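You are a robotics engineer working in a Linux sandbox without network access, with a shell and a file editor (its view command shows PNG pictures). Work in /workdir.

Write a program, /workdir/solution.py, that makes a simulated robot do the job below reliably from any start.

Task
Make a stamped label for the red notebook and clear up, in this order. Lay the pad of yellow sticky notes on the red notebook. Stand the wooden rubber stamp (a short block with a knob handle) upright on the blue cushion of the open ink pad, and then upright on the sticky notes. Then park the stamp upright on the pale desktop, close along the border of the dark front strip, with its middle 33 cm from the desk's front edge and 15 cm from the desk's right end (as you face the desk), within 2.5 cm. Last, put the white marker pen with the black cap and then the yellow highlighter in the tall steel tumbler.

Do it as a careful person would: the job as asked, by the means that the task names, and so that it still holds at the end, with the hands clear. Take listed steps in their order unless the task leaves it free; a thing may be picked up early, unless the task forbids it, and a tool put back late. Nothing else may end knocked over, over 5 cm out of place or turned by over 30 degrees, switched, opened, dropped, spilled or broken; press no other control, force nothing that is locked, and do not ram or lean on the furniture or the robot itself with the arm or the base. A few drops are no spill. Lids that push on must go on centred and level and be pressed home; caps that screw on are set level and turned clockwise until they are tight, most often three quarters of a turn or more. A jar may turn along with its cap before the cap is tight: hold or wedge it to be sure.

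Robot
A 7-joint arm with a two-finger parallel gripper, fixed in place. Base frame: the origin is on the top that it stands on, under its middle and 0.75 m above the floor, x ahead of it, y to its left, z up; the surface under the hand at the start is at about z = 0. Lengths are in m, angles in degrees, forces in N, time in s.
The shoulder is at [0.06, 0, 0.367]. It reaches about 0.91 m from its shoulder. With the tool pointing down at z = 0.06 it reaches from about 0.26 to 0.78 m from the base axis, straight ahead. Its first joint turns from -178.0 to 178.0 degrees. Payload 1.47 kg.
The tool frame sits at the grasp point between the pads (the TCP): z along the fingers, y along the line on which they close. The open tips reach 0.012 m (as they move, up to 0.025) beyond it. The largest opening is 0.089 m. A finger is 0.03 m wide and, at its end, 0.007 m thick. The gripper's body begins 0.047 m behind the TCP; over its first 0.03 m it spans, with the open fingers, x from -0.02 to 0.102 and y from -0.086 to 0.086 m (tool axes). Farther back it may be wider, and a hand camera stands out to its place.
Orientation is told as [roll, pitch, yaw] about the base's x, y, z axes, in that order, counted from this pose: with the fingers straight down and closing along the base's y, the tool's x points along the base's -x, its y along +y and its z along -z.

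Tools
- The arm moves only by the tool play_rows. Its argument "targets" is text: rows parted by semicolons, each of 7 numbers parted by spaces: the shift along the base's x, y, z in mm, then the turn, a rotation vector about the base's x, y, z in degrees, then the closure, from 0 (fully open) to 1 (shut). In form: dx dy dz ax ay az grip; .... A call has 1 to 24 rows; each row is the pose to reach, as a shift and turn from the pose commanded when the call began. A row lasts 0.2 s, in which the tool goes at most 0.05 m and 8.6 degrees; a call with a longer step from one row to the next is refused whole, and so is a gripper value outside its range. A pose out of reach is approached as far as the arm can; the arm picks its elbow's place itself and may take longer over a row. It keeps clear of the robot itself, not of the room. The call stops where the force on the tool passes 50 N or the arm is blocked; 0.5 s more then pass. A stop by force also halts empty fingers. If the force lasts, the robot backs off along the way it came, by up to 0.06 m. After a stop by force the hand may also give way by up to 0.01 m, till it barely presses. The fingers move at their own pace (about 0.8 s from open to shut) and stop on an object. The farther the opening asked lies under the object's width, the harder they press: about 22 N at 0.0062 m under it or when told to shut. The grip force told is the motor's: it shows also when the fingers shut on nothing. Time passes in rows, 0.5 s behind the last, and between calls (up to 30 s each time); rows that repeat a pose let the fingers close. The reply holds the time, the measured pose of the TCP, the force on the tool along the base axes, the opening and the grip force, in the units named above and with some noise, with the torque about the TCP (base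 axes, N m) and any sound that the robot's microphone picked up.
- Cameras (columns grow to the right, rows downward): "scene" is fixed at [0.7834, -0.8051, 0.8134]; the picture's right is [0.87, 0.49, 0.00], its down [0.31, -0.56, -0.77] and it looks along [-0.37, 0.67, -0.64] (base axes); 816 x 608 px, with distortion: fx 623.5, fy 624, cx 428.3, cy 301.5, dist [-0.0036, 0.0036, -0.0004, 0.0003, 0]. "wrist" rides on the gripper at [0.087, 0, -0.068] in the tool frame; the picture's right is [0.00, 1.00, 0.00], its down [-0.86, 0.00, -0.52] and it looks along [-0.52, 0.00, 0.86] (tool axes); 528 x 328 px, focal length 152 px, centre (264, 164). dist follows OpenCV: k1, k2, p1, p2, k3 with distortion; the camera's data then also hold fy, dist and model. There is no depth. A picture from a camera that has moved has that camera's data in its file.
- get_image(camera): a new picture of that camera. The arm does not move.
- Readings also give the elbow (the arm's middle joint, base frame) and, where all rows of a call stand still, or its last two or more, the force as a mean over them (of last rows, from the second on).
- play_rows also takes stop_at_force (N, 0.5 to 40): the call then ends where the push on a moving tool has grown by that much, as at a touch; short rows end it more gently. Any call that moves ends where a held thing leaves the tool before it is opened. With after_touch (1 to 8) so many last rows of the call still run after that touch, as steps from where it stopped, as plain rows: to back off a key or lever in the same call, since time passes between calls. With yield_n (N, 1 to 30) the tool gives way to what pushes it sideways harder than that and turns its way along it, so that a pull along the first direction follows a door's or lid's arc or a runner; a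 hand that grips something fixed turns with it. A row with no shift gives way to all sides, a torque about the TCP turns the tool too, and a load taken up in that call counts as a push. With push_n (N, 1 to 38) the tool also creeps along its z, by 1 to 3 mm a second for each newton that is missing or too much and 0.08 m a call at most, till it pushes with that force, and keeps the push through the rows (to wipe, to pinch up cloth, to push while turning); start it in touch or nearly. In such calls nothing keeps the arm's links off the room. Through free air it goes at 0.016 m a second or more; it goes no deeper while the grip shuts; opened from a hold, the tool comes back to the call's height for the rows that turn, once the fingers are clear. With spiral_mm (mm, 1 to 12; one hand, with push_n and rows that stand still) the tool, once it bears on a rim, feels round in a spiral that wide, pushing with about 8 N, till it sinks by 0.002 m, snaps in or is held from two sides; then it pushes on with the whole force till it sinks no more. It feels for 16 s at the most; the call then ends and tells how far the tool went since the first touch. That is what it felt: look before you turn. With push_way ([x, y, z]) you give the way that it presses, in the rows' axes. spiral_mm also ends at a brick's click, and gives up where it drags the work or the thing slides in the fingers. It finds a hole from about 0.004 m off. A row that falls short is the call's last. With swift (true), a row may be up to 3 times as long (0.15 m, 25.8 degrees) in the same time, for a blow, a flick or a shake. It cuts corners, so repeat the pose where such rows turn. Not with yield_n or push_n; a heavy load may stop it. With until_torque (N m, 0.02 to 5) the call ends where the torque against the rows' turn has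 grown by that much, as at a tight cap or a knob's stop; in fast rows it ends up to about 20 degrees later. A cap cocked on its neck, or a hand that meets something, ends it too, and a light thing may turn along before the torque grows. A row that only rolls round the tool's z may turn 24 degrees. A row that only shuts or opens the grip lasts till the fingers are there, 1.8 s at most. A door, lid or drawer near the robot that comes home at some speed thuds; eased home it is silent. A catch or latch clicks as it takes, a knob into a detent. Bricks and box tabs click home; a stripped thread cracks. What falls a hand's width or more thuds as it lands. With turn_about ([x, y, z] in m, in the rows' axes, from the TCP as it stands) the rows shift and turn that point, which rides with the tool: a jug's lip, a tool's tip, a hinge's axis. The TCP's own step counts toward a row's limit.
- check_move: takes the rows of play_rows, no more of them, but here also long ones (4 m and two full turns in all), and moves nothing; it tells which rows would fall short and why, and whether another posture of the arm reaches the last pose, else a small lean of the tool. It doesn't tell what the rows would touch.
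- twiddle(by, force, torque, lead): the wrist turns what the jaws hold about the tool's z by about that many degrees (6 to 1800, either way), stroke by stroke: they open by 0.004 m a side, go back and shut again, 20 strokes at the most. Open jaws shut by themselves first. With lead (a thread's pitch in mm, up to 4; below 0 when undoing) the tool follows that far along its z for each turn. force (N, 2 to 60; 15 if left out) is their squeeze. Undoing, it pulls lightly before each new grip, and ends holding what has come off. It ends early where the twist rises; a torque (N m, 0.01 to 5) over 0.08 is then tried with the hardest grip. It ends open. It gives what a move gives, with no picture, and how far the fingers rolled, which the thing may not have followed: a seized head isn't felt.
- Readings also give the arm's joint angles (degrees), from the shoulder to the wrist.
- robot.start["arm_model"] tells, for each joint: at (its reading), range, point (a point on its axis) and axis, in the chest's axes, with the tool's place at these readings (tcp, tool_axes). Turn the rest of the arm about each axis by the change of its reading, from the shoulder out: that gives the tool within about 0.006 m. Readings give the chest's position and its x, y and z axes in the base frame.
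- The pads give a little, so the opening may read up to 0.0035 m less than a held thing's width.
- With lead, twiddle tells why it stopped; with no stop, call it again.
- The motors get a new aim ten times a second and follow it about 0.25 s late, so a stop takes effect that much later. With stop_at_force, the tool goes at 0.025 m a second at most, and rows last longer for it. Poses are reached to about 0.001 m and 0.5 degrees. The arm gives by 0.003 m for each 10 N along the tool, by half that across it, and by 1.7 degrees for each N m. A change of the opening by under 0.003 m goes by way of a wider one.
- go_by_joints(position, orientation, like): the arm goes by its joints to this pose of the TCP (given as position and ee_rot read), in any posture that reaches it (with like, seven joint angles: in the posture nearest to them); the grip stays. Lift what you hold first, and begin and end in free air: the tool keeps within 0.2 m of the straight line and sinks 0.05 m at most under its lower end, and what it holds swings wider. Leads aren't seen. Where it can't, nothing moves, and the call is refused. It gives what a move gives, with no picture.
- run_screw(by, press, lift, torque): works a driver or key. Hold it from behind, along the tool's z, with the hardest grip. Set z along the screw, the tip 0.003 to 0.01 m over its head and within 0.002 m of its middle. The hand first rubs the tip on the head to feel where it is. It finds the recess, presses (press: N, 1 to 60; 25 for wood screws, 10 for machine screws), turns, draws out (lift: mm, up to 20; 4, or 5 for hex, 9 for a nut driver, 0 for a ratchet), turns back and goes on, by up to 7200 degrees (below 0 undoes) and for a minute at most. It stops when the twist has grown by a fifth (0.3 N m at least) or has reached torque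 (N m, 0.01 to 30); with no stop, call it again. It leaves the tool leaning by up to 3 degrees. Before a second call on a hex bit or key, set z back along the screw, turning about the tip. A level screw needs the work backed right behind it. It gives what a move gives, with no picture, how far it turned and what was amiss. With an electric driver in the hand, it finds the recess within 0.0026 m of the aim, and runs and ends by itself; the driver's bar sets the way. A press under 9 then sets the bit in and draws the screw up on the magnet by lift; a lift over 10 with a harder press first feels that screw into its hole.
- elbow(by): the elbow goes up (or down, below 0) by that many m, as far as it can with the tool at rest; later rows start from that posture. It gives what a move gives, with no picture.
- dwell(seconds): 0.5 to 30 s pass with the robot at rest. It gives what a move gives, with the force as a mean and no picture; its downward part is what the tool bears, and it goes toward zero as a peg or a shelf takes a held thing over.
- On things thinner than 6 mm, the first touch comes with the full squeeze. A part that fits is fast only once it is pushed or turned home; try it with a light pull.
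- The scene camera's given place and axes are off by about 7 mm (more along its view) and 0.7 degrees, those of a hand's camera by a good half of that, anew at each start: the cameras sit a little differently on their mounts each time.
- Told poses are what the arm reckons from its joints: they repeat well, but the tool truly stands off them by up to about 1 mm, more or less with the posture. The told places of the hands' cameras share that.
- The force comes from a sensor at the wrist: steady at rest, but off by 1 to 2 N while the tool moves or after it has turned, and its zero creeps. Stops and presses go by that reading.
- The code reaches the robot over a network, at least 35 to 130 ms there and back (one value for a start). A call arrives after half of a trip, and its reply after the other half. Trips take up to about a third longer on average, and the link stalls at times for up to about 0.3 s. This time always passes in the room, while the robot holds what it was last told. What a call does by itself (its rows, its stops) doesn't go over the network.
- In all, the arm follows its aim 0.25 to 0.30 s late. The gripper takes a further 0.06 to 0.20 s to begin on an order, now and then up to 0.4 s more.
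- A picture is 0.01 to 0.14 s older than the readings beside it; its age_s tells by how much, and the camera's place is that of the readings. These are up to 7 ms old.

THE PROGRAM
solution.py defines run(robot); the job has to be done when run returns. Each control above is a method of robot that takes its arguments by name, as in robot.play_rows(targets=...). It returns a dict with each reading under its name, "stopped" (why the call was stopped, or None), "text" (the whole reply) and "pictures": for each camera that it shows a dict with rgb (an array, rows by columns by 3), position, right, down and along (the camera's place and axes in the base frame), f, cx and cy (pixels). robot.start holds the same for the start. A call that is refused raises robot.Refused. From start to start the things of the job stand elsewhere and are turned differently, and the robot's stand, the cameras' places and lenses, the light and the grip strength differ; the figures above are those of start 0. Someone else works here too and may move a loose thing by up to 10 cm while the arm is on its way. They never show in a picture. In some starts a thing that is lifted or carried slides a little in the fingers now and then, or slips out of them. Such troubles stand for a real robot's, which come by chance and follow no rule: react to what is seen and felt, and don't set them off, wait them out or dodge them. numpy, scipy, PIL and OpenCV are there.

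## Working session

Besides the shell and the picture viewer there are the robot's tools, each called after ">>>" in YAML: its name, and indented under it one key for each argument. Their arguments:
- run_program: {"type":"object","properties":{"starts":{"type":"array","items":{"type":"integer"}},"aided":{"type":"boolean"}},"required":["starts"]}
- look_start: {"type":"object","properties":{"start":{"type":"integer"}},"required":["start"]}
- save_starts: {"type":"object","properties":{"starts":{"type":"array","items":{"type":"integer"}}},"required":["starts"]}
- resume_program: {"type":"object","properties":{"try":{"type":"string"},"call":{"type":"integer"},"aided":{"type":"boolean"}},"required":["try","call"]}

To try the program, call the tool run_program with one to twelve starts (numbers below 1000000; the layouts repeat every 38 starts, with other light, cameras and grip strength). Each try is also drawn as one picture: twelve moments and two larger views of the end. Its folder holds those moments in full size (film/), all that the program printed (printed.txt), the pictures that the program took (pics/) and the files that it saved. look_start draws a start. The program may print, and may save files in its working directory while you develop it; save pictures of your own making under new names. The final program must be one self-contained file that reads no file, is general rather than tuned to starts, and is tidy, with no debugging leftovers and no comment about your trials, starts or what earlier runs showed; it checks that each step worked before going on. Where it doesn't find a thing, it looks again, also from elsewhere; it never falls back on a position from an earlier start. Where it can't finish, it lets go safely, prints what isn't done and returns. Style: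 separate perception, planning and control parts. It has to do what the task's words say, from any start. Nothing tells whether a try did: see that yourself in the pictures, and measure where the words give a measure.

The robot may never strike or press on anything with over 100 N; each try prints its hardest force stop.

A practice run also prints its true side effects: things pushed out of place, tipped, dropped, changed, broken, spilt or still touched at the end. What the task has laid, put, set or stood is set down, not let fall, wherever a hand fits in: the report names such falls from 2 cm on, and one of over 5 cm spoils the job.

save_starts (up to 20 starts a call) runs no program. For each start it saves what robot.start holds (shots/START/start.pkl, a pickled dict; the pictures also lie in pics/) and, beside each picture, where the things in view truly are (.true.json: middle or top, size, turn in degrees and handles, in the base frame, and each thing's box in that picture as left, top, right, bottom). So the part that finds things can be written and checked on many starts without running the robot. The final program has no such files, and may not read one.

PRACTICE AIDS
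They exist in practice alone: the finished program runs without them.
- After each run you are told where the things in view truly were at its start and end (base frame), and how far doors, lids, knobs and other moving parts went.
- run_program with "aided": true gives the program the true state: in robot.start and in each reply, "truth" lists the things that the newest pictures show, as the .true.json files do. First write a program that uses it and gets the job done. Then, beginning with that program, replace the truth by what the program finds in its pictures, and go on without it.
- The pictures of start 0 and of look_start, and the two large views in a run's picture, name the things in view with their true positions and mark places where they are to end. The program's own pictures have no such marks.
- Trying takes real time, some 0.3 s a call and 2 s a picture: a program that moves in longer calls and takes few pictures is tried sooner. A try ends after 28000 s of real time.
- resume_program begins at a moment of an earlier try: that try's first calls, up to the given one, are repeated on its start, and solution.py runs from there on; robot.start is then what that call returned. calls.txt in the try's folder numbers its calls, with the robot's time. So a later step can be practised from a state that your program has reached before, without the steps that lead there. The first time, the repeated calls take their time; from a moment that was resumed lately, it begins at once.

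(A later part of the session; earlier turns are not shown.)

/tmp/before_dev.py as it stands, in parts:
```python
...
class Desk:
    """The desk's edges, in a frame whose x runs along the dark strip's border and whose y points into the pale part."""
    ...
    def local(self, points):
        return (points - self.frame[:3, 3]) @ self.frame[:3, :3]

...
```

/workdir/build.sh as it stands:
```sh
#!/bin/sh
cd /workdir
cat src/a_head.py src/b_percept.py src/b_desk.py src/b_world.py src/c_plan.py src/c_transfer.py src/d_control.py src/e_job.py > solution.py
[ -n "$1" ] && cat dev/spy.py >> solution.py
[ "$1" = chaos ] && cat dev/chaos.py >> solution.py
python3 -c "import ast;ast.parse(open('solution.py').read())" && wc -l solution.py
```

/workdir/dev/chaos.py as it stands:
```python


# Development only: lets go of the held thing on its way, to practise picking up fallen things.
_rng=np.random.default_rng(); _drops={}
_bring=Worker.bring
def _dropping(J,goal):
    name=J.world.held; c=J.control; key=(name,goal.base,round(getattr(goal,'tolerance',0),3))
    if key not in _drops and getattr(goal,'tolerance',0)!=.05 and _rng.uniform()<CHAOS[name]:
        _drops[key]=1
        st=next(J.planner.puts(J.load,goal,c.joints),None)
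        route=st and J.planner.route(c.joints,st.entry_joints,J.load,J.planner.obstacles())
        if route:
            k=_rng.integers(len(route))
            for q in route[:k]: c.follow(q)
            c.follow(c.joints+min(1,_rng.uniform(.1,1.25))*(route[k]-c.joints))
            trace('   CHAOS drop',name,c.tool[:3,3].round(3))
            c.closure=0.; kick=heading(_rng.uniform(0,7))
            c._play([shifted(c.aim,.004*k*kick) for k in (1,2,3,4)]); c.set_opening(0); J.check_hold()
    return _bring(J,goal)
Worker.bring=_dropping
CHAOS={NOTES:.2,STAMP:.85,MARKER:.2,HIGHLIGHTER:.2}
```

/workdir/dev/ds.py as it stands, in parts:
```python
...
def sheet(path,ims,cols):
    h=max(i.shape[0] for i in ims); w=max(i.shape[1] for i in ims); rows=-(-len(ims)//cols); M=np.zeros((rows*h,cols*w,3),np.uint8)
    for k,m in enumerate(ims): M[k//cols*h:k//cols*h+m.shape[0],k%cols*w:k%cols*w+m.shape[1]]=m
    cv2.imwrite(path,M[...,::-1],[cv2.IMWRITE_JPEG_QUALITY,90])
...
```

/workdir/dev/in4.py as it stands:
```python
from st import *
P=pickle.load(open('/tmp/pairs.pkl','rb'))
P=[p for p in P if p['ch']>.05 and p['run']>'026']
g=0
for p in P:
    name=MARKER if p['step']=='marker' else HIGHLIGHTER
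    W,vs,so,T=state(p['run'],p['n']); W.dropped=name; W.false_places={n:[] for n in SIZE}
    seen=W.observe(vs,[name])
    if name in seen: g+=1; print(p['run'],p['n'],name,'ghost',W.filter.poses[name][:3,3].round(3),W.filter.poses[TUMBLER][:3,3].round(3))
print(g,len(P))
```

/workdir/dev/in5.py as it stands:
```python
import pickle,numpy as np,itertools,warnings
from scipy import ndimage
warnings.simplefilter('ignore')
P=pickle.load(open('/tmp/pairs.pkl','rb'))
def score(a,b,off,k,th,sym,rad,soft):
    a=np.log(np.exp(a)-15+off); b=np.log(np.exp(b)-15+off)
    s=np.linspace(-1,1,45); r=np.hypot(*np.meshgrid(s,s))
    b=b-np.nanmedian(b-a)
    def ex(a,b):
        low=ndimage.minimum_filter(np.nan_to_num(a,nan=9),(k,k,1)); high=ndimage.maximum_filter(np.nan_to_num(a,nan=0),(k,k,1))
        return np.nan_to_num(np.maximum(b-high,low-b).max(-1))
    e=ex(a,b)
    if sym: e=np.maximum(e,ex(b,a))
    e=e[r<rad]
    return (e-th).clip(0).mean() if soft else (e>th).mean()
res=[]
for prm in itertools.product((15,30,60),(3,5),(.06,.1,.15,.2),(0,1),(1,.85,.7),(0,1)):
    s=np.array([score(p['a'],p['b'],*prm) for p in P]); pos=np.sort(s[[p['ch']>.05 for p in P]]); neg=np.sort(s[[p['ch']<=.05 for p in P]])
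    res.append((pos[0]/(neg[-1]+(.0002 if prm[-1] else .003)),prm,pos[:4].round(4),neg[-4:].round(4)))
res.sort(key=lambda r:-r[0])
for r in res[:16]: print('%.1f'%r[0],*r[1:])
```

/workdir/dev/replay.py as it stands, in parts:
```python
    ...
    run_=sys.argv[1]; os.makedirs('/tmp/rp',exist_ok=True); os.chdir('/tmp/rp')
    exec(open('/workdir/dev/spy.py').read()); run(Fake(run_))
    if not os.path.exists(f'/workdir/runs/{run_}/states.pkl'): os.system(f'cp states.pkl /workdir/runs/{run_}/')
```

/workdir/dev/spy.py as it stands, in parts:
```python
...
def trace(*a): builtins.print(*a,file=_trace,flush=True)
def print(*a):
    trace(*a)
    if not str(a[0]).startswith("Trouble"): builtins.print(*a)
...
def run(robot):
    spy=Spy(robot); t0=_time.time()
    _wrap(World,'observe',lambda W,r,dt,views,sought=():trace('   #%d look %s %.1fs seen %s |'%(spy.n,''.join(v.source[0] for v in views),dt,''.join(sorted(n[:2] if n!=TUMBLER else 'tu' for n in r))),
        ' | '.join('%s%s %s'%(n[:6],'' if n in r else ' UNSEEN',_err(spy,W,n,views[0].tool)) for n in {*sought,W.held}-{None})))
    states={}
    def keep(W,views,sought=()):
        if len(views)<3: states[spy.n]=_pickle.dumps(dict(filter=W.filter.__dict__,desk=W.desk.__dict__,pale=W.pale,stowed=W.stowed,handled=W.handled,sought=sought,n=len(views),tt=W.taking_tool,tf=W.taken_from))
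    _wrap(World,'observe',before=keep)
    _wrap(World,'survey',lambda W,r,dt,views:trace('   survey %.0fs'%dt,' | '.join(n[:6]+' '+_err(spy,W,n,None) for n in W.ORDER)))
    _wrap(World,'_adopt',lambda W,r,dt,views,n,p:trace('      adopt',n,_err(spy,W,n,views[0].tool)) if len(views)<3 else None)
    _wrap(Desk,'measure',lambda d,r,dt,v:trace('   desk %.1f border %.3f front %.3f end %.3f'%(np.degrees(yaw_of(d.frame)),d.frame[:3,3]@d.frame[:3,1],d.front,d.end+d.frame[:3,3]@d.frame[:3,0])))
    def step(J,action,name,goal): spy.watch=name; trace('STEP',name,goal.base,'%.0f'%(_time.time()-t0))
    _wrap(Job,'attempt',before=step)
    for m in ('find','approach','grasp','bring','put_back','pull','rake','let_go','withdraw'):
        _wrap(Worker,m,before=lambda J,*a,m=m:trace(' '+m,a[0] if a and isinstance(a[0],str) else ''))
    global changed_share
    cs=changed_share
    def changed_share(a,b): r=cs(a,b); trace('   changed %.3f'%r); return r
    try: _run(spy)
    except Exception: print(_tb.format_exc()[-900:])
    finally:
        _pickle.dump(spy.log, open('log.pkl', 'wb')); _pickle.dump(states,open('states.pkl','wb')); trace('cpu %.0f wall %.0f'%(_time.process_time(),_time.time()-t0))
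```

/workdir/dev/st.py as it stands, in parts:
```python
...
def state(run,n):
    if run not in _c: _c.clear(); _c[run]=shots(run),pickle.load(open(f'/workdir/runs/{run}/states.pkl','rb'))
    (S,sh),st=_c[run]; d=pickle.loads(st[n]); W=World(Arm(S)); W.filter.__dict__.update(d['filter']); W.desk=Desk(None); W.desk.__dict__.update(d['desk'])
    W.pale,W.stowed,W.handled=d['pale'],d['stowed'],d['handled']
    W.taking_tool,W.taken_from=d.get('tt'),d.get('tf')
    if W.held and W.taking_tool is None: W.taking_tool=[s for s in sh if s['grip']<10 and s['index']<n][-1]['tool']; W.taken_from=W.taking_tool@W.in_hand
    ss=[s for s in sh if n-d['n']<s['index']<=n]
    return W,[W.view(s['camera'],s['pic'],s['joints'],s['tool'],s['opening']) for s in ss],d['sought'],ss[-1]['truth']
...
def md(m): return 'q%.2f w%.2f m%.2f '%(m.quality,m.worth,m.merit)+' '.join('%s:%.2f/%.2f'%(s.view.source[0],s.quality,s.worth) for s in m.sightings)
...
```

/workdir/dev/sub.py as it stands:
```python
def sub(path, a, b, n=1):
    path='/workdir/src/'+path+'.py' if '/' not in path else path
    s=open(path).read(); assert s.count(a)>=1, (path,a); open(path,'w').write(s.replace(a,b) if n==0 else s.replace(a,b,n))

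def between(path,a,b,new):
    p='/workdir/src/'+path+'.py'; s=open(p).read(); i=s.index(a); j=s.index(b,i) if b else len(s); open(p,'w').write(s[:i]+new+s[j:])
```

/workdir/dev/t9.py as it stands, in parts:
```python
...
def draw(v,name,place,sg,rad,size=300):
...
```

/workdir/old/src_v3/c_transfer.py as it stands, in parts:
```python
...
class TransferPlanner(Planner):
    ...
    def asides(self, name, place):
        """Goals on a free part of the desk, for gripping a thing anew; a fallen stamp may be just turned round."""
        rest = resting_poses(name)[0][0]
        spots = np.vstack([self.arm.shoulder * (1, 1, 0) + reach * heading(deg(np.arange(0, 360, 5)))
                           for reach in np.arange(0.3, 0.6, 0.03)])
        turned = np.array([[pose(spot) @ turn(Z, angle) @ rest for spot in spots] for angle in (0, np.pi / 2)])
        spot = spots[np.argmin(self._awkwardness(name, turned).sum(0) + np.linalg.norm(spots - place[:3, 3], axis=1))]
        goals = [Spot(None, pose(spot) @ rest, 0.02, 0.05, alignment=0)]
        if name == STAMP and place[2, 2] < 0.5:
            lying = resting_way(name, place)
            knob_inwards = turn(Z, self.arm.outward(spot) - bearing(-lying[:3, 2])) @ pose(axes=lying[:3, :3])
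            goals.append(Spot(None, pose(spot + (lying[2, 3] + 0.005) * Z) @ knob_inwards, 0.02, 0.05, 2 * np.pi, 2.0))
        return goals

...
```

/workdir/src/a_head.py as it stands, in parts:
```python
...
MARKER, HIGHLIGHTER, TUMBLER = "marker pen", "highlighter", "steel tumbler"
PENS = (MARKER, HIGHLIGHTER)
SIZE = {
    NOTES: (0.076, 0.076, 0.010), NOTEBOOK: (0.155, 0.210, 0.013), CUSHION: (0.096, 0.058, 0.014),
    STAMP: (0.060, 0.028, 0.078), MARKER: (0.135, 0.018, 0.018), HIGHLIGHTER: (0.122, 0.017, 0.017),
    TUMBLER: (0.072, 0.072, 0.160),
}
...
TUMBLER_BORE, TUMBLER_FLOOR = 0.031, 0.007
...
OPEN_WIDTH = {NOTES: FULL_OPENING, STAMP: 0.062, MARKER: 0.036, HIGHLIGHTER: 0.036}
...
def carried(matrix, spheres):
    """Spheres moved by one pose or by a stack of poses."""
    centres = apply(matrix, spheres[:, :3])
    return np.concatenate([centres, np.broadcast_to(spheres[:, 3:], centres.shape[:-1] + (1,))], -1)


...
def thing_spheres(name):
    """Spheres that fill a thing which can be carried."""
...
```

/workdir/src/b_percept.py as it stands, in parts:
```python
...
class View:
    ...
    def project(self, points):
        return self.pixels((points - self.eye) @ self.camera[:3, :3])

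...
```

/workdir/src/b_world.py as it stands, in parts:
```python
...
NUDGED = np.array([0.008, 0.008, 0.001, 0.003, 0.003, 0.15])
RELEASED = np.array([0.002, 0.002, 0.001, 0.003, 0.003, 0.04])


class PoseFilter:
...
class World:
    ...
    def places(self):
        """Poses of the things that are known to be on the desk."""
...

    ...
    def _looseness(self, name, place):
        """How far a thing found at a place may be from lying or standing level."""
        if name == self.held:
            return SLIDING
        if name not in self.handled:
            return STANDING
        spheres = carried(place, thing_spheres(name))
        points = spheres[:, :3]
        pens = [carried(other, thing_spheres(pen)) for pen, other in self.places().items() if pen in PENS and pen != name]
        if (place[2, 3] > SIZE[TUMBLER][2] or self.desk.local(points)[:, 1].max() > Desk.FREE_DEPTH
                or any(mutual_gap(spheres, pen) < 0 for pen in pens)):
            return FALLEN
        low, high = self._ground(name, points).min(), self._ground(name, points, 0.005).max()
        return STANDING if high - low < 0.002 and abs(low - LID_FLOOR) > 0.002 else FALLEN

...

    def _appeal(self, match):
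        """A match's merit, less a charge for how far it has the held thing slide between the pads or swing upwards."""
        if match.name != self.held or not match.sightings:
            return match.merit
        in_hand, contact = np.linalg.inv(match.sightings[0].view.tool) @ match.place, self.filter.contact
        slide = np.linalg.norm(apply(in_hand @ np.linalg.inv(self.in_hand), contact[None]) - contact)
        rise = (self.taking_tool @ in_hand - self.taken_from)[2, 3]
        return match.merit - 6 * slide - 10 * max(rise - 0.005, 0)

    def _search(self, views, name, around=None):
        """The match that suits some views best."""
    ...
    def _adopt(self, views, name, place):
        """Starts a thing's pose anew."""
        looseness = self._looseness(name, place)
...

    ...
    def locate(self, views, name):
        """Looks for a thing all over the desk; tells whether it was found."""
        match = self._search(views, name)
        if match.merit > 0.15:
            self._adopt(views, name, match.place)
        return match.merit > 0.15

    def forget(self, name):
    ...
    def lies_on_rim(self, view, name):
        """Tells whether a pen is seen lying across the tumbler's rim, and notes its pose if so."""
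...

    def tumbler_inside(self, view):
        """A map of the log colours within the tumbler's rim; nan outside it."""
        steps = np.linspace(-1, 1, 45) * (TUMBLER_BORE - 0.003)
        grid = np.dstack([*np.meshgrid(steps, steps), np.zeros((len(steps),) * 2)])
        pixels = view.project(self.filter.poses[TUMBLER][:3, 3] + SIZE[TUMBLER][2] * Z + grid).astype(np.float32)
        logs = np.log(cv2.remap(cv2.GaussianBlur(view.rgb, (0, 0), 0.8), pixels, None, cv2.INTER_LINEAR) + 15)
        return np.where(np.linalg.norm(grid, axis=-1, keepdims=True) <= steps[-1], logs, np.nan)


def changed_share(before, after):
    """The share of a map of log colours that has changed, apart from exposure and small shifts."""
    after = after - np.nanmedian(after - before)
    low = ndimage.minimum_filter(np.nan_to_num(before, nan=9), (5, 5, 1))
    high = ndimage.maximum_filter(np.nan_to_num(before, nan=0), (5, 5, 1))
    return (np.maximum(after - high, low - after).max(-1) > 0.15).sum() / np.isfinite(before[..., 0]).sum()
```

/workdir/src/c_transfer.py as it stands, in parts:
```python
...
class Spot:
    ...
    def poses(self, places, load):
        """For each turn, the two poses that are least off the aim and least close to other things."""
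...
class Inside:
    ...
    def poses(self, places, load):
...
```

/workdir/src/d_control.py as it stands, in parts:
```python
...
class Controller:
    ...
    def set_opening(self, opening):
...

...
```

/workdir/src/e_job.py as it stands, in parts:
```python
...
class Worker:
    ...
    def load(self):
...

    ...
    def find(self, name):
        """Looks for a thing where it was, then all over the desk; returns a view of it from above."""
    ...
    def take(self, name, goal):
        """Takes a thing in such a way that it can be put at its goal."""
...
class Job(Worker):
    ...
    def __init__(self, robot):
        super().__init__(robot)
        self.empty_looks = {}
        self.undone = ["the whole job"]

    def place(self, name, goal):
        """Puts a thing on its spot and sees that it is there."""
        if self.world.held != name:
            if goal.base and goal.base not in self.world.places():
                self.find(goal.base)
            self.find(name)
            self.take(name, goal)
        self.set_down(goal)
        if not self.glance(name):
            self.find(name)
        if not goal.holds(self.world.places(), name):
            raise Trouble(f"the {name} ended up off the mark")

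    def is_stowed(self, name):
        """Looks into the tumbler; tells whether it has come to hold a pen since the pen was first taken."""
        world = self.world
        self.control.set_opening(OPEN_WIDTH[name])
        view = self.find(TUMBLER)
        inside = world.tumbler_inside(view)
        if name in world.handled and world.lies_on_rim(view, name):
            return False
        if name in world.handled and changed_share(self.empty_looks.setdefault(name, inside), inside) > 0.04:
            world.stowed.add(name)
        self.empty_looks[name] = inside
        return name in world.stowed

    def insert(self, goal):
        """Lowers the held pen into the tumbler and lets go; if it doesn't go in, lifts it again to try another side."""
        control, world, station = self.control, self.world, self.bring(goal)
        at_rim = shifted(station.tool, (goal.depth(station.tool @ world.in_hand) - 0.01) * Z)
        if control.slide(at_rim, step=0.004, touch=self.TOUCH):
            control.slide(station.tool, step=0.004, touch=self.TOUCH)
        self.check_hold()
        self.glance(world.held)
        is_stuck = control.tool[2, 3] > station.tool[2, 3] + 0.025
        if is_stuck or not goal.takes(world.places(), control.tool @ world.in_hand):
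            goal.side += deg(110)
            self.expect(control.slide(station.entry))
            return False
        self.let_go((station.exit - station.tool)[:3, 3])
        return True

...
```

```bash
cd /workdir/dev && export OMP_NUM_THREADS=1 OPENBLAS_NUM_THREADS=1 && cat > in6.py <<'EOF'
exec(open('in5.py').read().split('res=[]')[0])
pos=[p for p in P if p['ch']>.05]; neg=[p for p in P if p['ch']<=.05]
neg+= [dict(a=p['a'],b=np.roll(p['b'],d,(0,1))) for p in neg for d in ((1,0),(0,1),(-1,0),(0,-1))]
res=[]
for prm in itertools.product((15,30,60),(5,),(.08,.1,.12,.15,.2),(1,),(.95,.85,.78,.7),(0,1)):
    a=np.sort([score(p['a'],p['b'],*prm) for p in pos]); b=np.sort([score(p['a'],p['b'],*prm) for p in neg])
    res.append((a[0]/(b[-1]+(.0002 if prm[-1] else .003)),prm,a[:5].round(4),b[-4:].round(4)))
res.sort(key=lambda r:-r[0])
for r in res[:14]: print('%.1f'%r[0],*r[1:])
EOF
timeout 570 python3 in6.py; grep -n "TUMBLER_BORE\|^SIZE" -A0 ../src/*.py | head
```

```text
5.0 (15, 5, 0.15, 1, 0.7, 1) [0.0037 0.0042 0.0059 0.0064 0.0104] [0.0001 0.0001 0.0002 0.0005]
4.6 (15, 5, 0.2, 1, 0.7, 1) [0.0013 0.0018 0.0026 0.0041 0.0071] [0.     0.     0.     0.0001]
3.7 (15, 5, 0.12, 1, 0.7, 1) [0.0055 0.0062 0.0081 0.0126 0.0138] [0.0003 0.0004 0.0004 0.0013]
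3.5 (15, 5, 0.2, 1, 0.7, 0) [0.0294 0.0294 0.0374 0.0387 0.0414] [0.     0.     0.0013 0.0053]
3.1 (15, 5, 0.1, 1, 0.78, 1) [0.0107 0.0128 0.0148 0.0156 0.0159] [0.0019 0.0021 0.0031 0.0032]
3.1 (15, 5, 0.08, 1, 0.78, 1) [0.0138 0.0148 0.0166 0.0177 0.0186] [0.0037 0.004  0.004  0.0042]
3.1 (15, 5, 0.12, 1, 0.78, 1) [0.0083 0.0111 0.0133 0.0137 0.0138] [0.0014 0.0014 0.0023 0.0025]
2.9 (30, 5, 0.12, 1, 0.78, 0) [0.0525 0.0579 0.0686 0.0697 0.0707] [0.0086 0.0139 0.0139 0.015 ]
2.9 (15, 5, 0.1, 1, 0.7, 1) [0.0064 0.0084 0.0095 0.0142 0.015 ] [0.0015 0.0015 0.0016 0.002 ]
2.8 (15, 5, 0.15, 1, 0.78, 1) [0.0047 0.0056 0.009  0.0111 0.0111] [0.0006 0.0009 0.0015 0.0015]
2.5 (30, 5, 0.08, 1, 0.78, 1) [0.0048 0.0092 0.0121 0.0148 0.0153] [0.001  0.0014 0.0016 0.0017]
2.5 (30, 5, 0.1, 1, 0.78, 1) [0.0031 0.0078 0.0104 0.0127 0.0133] [0.0006 0.0007 0.001  0.0011]
2.2 (15, 5, 0.2, 1, 0.78, 0) [0.0332 0.0418 0.0482 0.0482 0.0557] [0.0054 0.0075 0.0107 0.0118]
2.2 (30, 5, 0.08, 1, 0.7, 1) [0.0036 0.0037 0.0094 0.014  0.0142] [0.0005 0.0006 0.0007 0.0014]
../src/a_head.py:226:SIZE = {
--
../src/a_head.py:235:TUMBLER_BORE, TUMBLER_FLOOR = 0.031, 0.007
--
../src/b_world.py:344:        steps = np.linspace(-1, 1, 45) * (TUMBLER_BORE - 0.003)
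--
../src/c_plan.py:45:        return [Prism(place, (0, 0), width / 2, 0, top, TUMBLER_BORE)]
```

```bash
cd /workdir/dev && export OMP_NUM_THREADS=1 OPENBLAS_NUM_THREADS=1 && cat > in7.py <<'EOF'
import pickle,numpy as np,itertools,warnings
from scipy import ndimage
warnings.simplefilter('ignore')
P=pickle.load(open('/tmp/pairs.pkl','rb'))
s=np.linspace(-1,1,45); R=np.hypot(*np.meshgrid(s,s))
def score(a,b,mrad):
    a=np.nan_to_num(a,nan=4); b=np.nan_to_num(b,nan=4)
    b=b-np.median((b-a)[R<mrad])
    def ex(a,b): return np.maximum(b-ndimage.maximum_filter(a,(5,5,1)),ndimage.minimum_filter(a,(5,5,1))-b).max(-1)
    return (np.maximum(ex(a,b),ex(b,a))[R<.78]-.12).clip(0).mean()
pos=[p for p in P if p['ch']>.05]; neg=[p for p in P if p['ch']<=.05]
sh=[dict(a=p['a'],b=np.roll(p['b'],d,(0,1))) for p in neg for d in ((1,0),(0,1),(-1,0),(0,-1))]
for mrad in (.78,.95):
    f=lambda L:np.sort([score(p['a'],p['b'],mrad) for p in L]).round(4)
    print(mrad,f(pos)[:8],f(neg)[-4:],f(sh)[-4:])
EOF
python3 in7.py
```

```text
0.78 [0.0088 0.0111 0.0134 0.0144 0.0151 0.0158 0.0161 0.0166] [0.0004 0.0004 0.001  0.0014] [0.0013 0.0015 0.0024 0.0025]
0.95 [0.0084 0.0111 0.0111 0.0132 0.0139 0.0139 0.0148 0.0155] [0.0003 0.0003 0.0007 0.0014] [0.0009 0.0013 0.0023 0.0025]
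```

```bash
cd /workdir/dev && cp -r ../src ../old/src_v4 && cat > /tmp/ed.py <<'EOF'
from sub import *
between('b_world','    def tumbler_inside(self, view):',None,'''    def tumbler_inside(self, view):
        """A map of the log colours seen in the tumbler's mouth."""
        pixels = view.project(self.filter.poses[TUMBLER][:3, 3] + SIZE[TUMBLER][2] * Z + MOUTH_GRID).astype(np.float32)
        return np.log(cv2.remap(cv2.GaussianBlur(view.rgb, (0, 0), 0.8), pixels, None, cv2.INTER_LINEAR) + 15)


def inside_change(before, after):
    """How much the middle of the tumbler's mouth has changed, beyond exposure, small shifts and grain."""
    def excess(one, other):
        low, high = ndimage.minimum_filter(other, (5, 5, 1)), ndimage.maximum_filter(other, (5, 5, 1))
        return np.maximum(one - high, low - one).max(-1)

    middle = np.linalg.norm(MOUTH_GRID, axis=-1) < 0.7 * TUMBLER_BORE
    after = after - np.median((after - before)[middle])
    return np.maximum(np.maximum(excess(after, before), excess(before, after))[middle] - 0.12, 0).mean()
''')
sub('b_world','''RELEASED = np.array([0.002, 0.002, 0.001, 0.003, 0.003, 0.04])
''','''RELEASED = np.array([0.002, 0.002, 0.001, 0.003, 0.003, 0.04])
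MOUTH_GRID = 0.9 * TUMBLER_BORE * np.dstack([*np.mgrid[-1:1:45j, -1:1:45j], np.zeros((45, 45))])
''')
between('e_job','    def is_stowed(self, name):','    def insert(self, goal):','''    def is_stowed(self, name):
        """Looks into the tumbler; tells whether the pen carried since the last such look has come to be in it."""
        world = self.world
        self.control.set_opening(OPEN_WIDTH[name])
        view = self.find(TUMBLER)
        inside = world.tumbler_inside(view)
        if name in world.handled and world.lies_on_rim(view, name):
            return False
        if self.carried_pen == name and inside_change(self.former_inside, inside) > 0.0035:
            world.stowed.add(name)
        self.former_inside, self.carried_pen = inside, None
        return name in world.stowed

''')
sub('e_job','''            self.take(name, goal)
        if not any(self.insert''','''            self.take(name, goal)
        self.carried_pen = name
        if not any(self.insert''')
sub('e_job','        self.empty_looks = {}\n','        self.former_inside = self.carried_pen = None\n')
sub('/workdir/dev/spy.py','''    global changed_share
    cs=changed_share
    def changed_share(a,b): r=cs(a,b); trace('   changed %.3f'%r); return r''','''    global inside_change
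    cs=inside_change
    def inside_change(a,b): r=cs(a,b); trace('   changed %.4f'%r); return r''')
EOF
PYTHONPATH=. python3 /tmp/ed.py; cd .. && ./build.sh && python3 dev/unused.py
```

```text
2362 solution.py
def run
local approaches {'place'}
local approaches {'place'}
1015 122 pens = [carried(other, thing_spheres(pen)) for pen, other in self.plac
1743 122 """Goals on another, free part of the desk, for gripping a thing anew;
```

```bash
cd /workdir/dev && export OMP_NUM_THREADS=1 OPENBLAS_NUM_THREADS=1 && cat > /tmp/ed.py <<'EOF'
from sub import *
sub('b_world','''        pens = [carried(other, thing_spheres(pen)) for pen, other in self.places().items() if pen in PENS and pen != name]
''','''        pens = [carried(lying, thing_spheres(pen)) for pen, lying in self.places().items() if name != pen in PENS]
''')
EOF
PYTHONPATH=. python3 /tmp/ed.py; grep -n "Goals on another" -B2 -A22 ../src/c_transfer.py; cat > in8.py <<'EOF'
from st import *
ims=[]
for run,n,name in [('026_start115',115,MARKER),('026_start120',149,HIGHLIGHTER),('026_start125',143,HIGHLIGHTER),('028_start126',146,HIGHLIGHTER),('028_start128',118,MARKER),('028_start131',123,MARKER),('028_start132',179,HIGHLIGHTER),('031_start153',187,MARKER)]:
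    W,vs,so,T=state(run,n); W.dropped=name; W.false_places={n:[] for n in SIZE}
    r=W._search(vs,name,W.filter.poses[name]); print(run,md(r),W.desk.local(r.place[None,:3,3]).round(2))
    ims.append(draw(vs[0],name,r.place,r.sightings[0],.12,300))
sheet('/tmp/ex.jpg',ims,4)
print(Desk.FREE_DEPTH)
EOF
python3 in8.py
```

```text
305-
306-    def asides(self, name, place):
307:        """Goals on another, free part of the desk, for gripping a thing anew; a fallen stamp may be just turned round."""
308-        rest = resting_poses(name)[0][0]
309-        spots = np.vstack([self.arm.shoulder * (1, 1, 0) + reach * heading(deg(np.arange(0, 360, 5)))
310-                           for reach in np.arange(0.3, 0.6, 0.03)])
311-        turned = np.array([[pose(spot) @ turn(Z, angle) @ rest for spot in spots] for angle in (0, np.pi / 2)])
312-        ways = np.linalg.norm((spots - place[:3, 3])[:, :2], axis=1)
313-        costs = self._awkwardness(name, turned).sum(0) + ways + 3 * shortfall(ways, 0.1)
314-        goals = [Spot(None, pose(spots[costs.argmin()]) @ rest, 0.02, 0.05, alignment=0)]
315-        if name == STAMP and place[2, 2] < 0.5:
316-            goals.append(Spot(None, self._turned_round(place, spots, costs), 0.02, 0.05, 2 * np.pi, 2.0))
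317-        return goals
318-
319-    def _drags_nothing_else(self, station):
320-        """Whether the fingertips would miss the things that must stay put, even if they slid down to the desktop."""
321-        fingers = finger_spheres(0.0)
322-        tips = carried(np.linspace(station.tool, station.exit, 5), fingers[fingers[:, 3] < 0.005])
323-        tips[..., 2] -= (tips[..., 2] - tips[..., 3]).min()
324-        return all(least_gap(tips, thing_prisms(name, place)).min() > 0.01
325-                   for name, place in self.world.places().items() if name not in HELD_WIDTH)
326-
327-    def pulls(self, name):
328-        """Stations for drawing a lying thing into easier reach with the shut fingers on its top; best first."""
329-        place, prisms = self.world.places()[name], self.obstacles(name)
026_start115 q0.63 w0.77 m0.18 w:0.63/0.77 [[0.2  0.28 0.01]]
026_start120 q0.77 w0.37 m0.13 w:0.77/0.37 [[0.11 0.28 0.01]]
026_start125 q0.78 w0.37 m0.14 w:0.78/0.37 [[0.11 0.29 0.01]]
028_start126 q0.73 w0.33 m0.11 w:0.73/0.33 [[0.08 0.27 0.01]]
028_start128 q0.84 w0.36 m0.16 w:0.84/0.36 [[0.39 0.34 0.01]]
028_start131 q0.68 w0.63 m0.17 w:0.68/0.63 [[0.21 0.3  0.01]]
028_start132 q0.77 w0.31 m0.12 w:0.77/0.31 [[0.08 0.27 0.01]]
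031_start153 q0.62 w0.78 m0.17 w:0.62/0.78 [[0.21 0.28 0.01]]
0.26
```

View /tmp/ex.jpg

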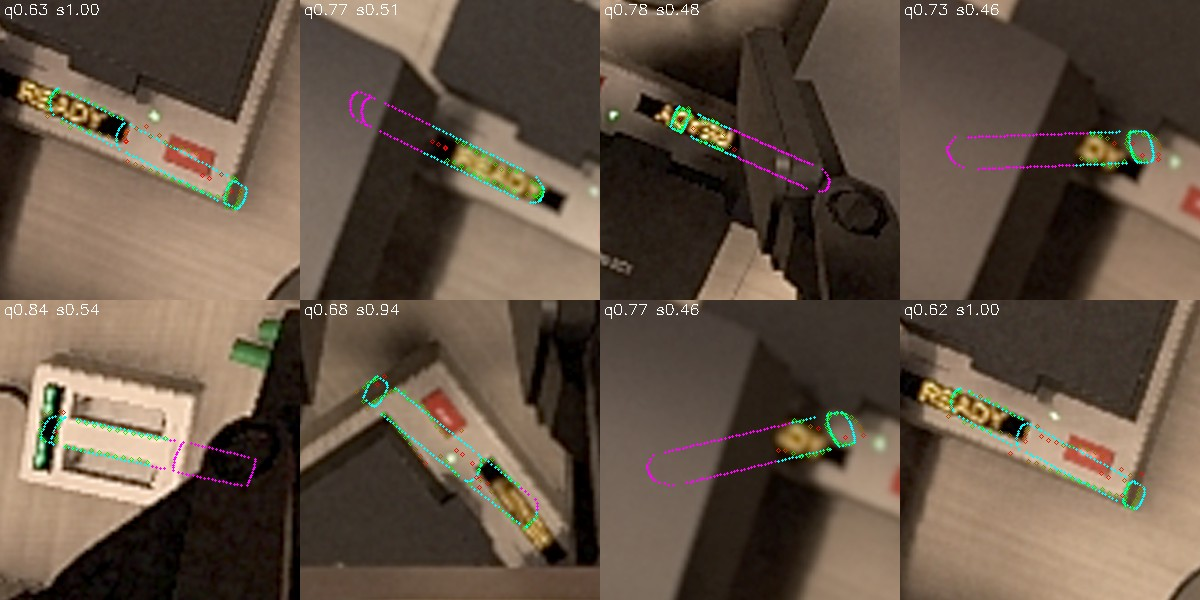

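```bash
cd /workdir/dev && export OMP_NUM_THREADS=1 OPENBLAS_NUM_THREADS=1 && grep -n "class Match" -A28 ../src/b_percept.py; cat > /tmp/ed.py <<'EOF'
from sub import *
between('b_world','    def _appeal(self, match):','        in_hand, contact = np.linalg.inv(match','''    def _appeal(self, match):
        """A match's merit, less charges for a pen among the clutter and for a held thing's slide and upward swing."""
        if not match.sightings:
            return match.merit
        if match.name != self.held:
            return match.merit - 0.1 * (match.name in PENS and self.desk.local(match.place[:3, 3])[1] > Desk.FREE_DEPTH)
''')
sub('b_world','''        if match.merit > 0.15:
            self._adopt(views, name, match.place)
        return match.merit > 0.15
''','''        is_found = self._appeal(match) > 0.15
        if is_found:
            self._adopt(views, name, match.place)
        return is_found
''')
sub('c_transfer','"""Goals on another, free part of the desk, for gripping a thing anew; a fallen stamp may be just turned round."""','"""Goals on a free part of the desk, for gripping a thing anew; a fallen stamp may be just turned round."""')
EOF
PYTHONPATH=. python3 /tmp/ed.py; cd ..; ./build.sh; python3 dev/unused.py; grep -n "def local" -A4 src/b_desk.py; grep -n "^def apply" -A4 src/a_head.py; cd dev; timeout 500 python3 in4.py
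```

```text
254:class Match:
255-    """A thing's pose with the sightings that bear on it."""
256-    name: str
257-    place: np.ndarray
258-    sightings: list
259-
260-    @property
261-    def worth(self):
262-        return sum(sighting.worth for sighting in self.sightings)
263-
264-    @property
265-    def quality(self):
266-        return sum(sighting.worth * sighting.quality for sighting in self.sightings) / max(self.worth, 1e-9)
267-
268-    @property
269-    def merit(self):
270-        """Above 0 if the pictures speak for the pose."""
271-        return (self.quality - 0.4) * self.worth
272-
273-
274-def yellow_beyond_tip(view, place):
275-    """From 0 to 1; it is high where the white ring under the highlighter's cap is mistaken for the pen's end."""
276-    tip, further = view.project(apply(place, np.outer((0.055, 0.061), X)))
277-    radius = view.focal[0] * SIZE[HIGHLIGHTER][1] / 2 / np.linalg.norm(place[:3, 3] - view.eye)
278-    return view.sample((further + np.outer((1.4, 1.9), radius * unit(further - tip)))[None], YELLOW).mean()
279-
280-
281-def wood_in_knob(view, place, others):
282-    """From 0 to 1; it is low where the stamp's knob should show and something else does."""
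2365 solution.py
def run
local approaches {'place'}
local approaches {'place'}
58:    def local(self, points):
59-        return (points - self.frame[:3, 3]) @ self.frame[:3, :3]
60-
61-    def pale(self, views):
62-        """The pale top's colour in some views of one camera."""
80:def apply(matrix, points):
81-    """Points (n, 3) carried by one pose or by a stack of poses."""
82-    return points @ np.swapaxes(matrix[..., :3, :3], -1, -2) + matrix[..., None, :3, 3]
83-
84-
0 73
```

```bash
cd /workdir && sed -i 's/^CHAOS=.*/CHAOS={NOTES:.1,STAMP:.15,MARKER:.8,HIGHLIGHTER:.8}/' dev/chaos.py && ./build.sh chaos
```

```text
2458 solution.py
```

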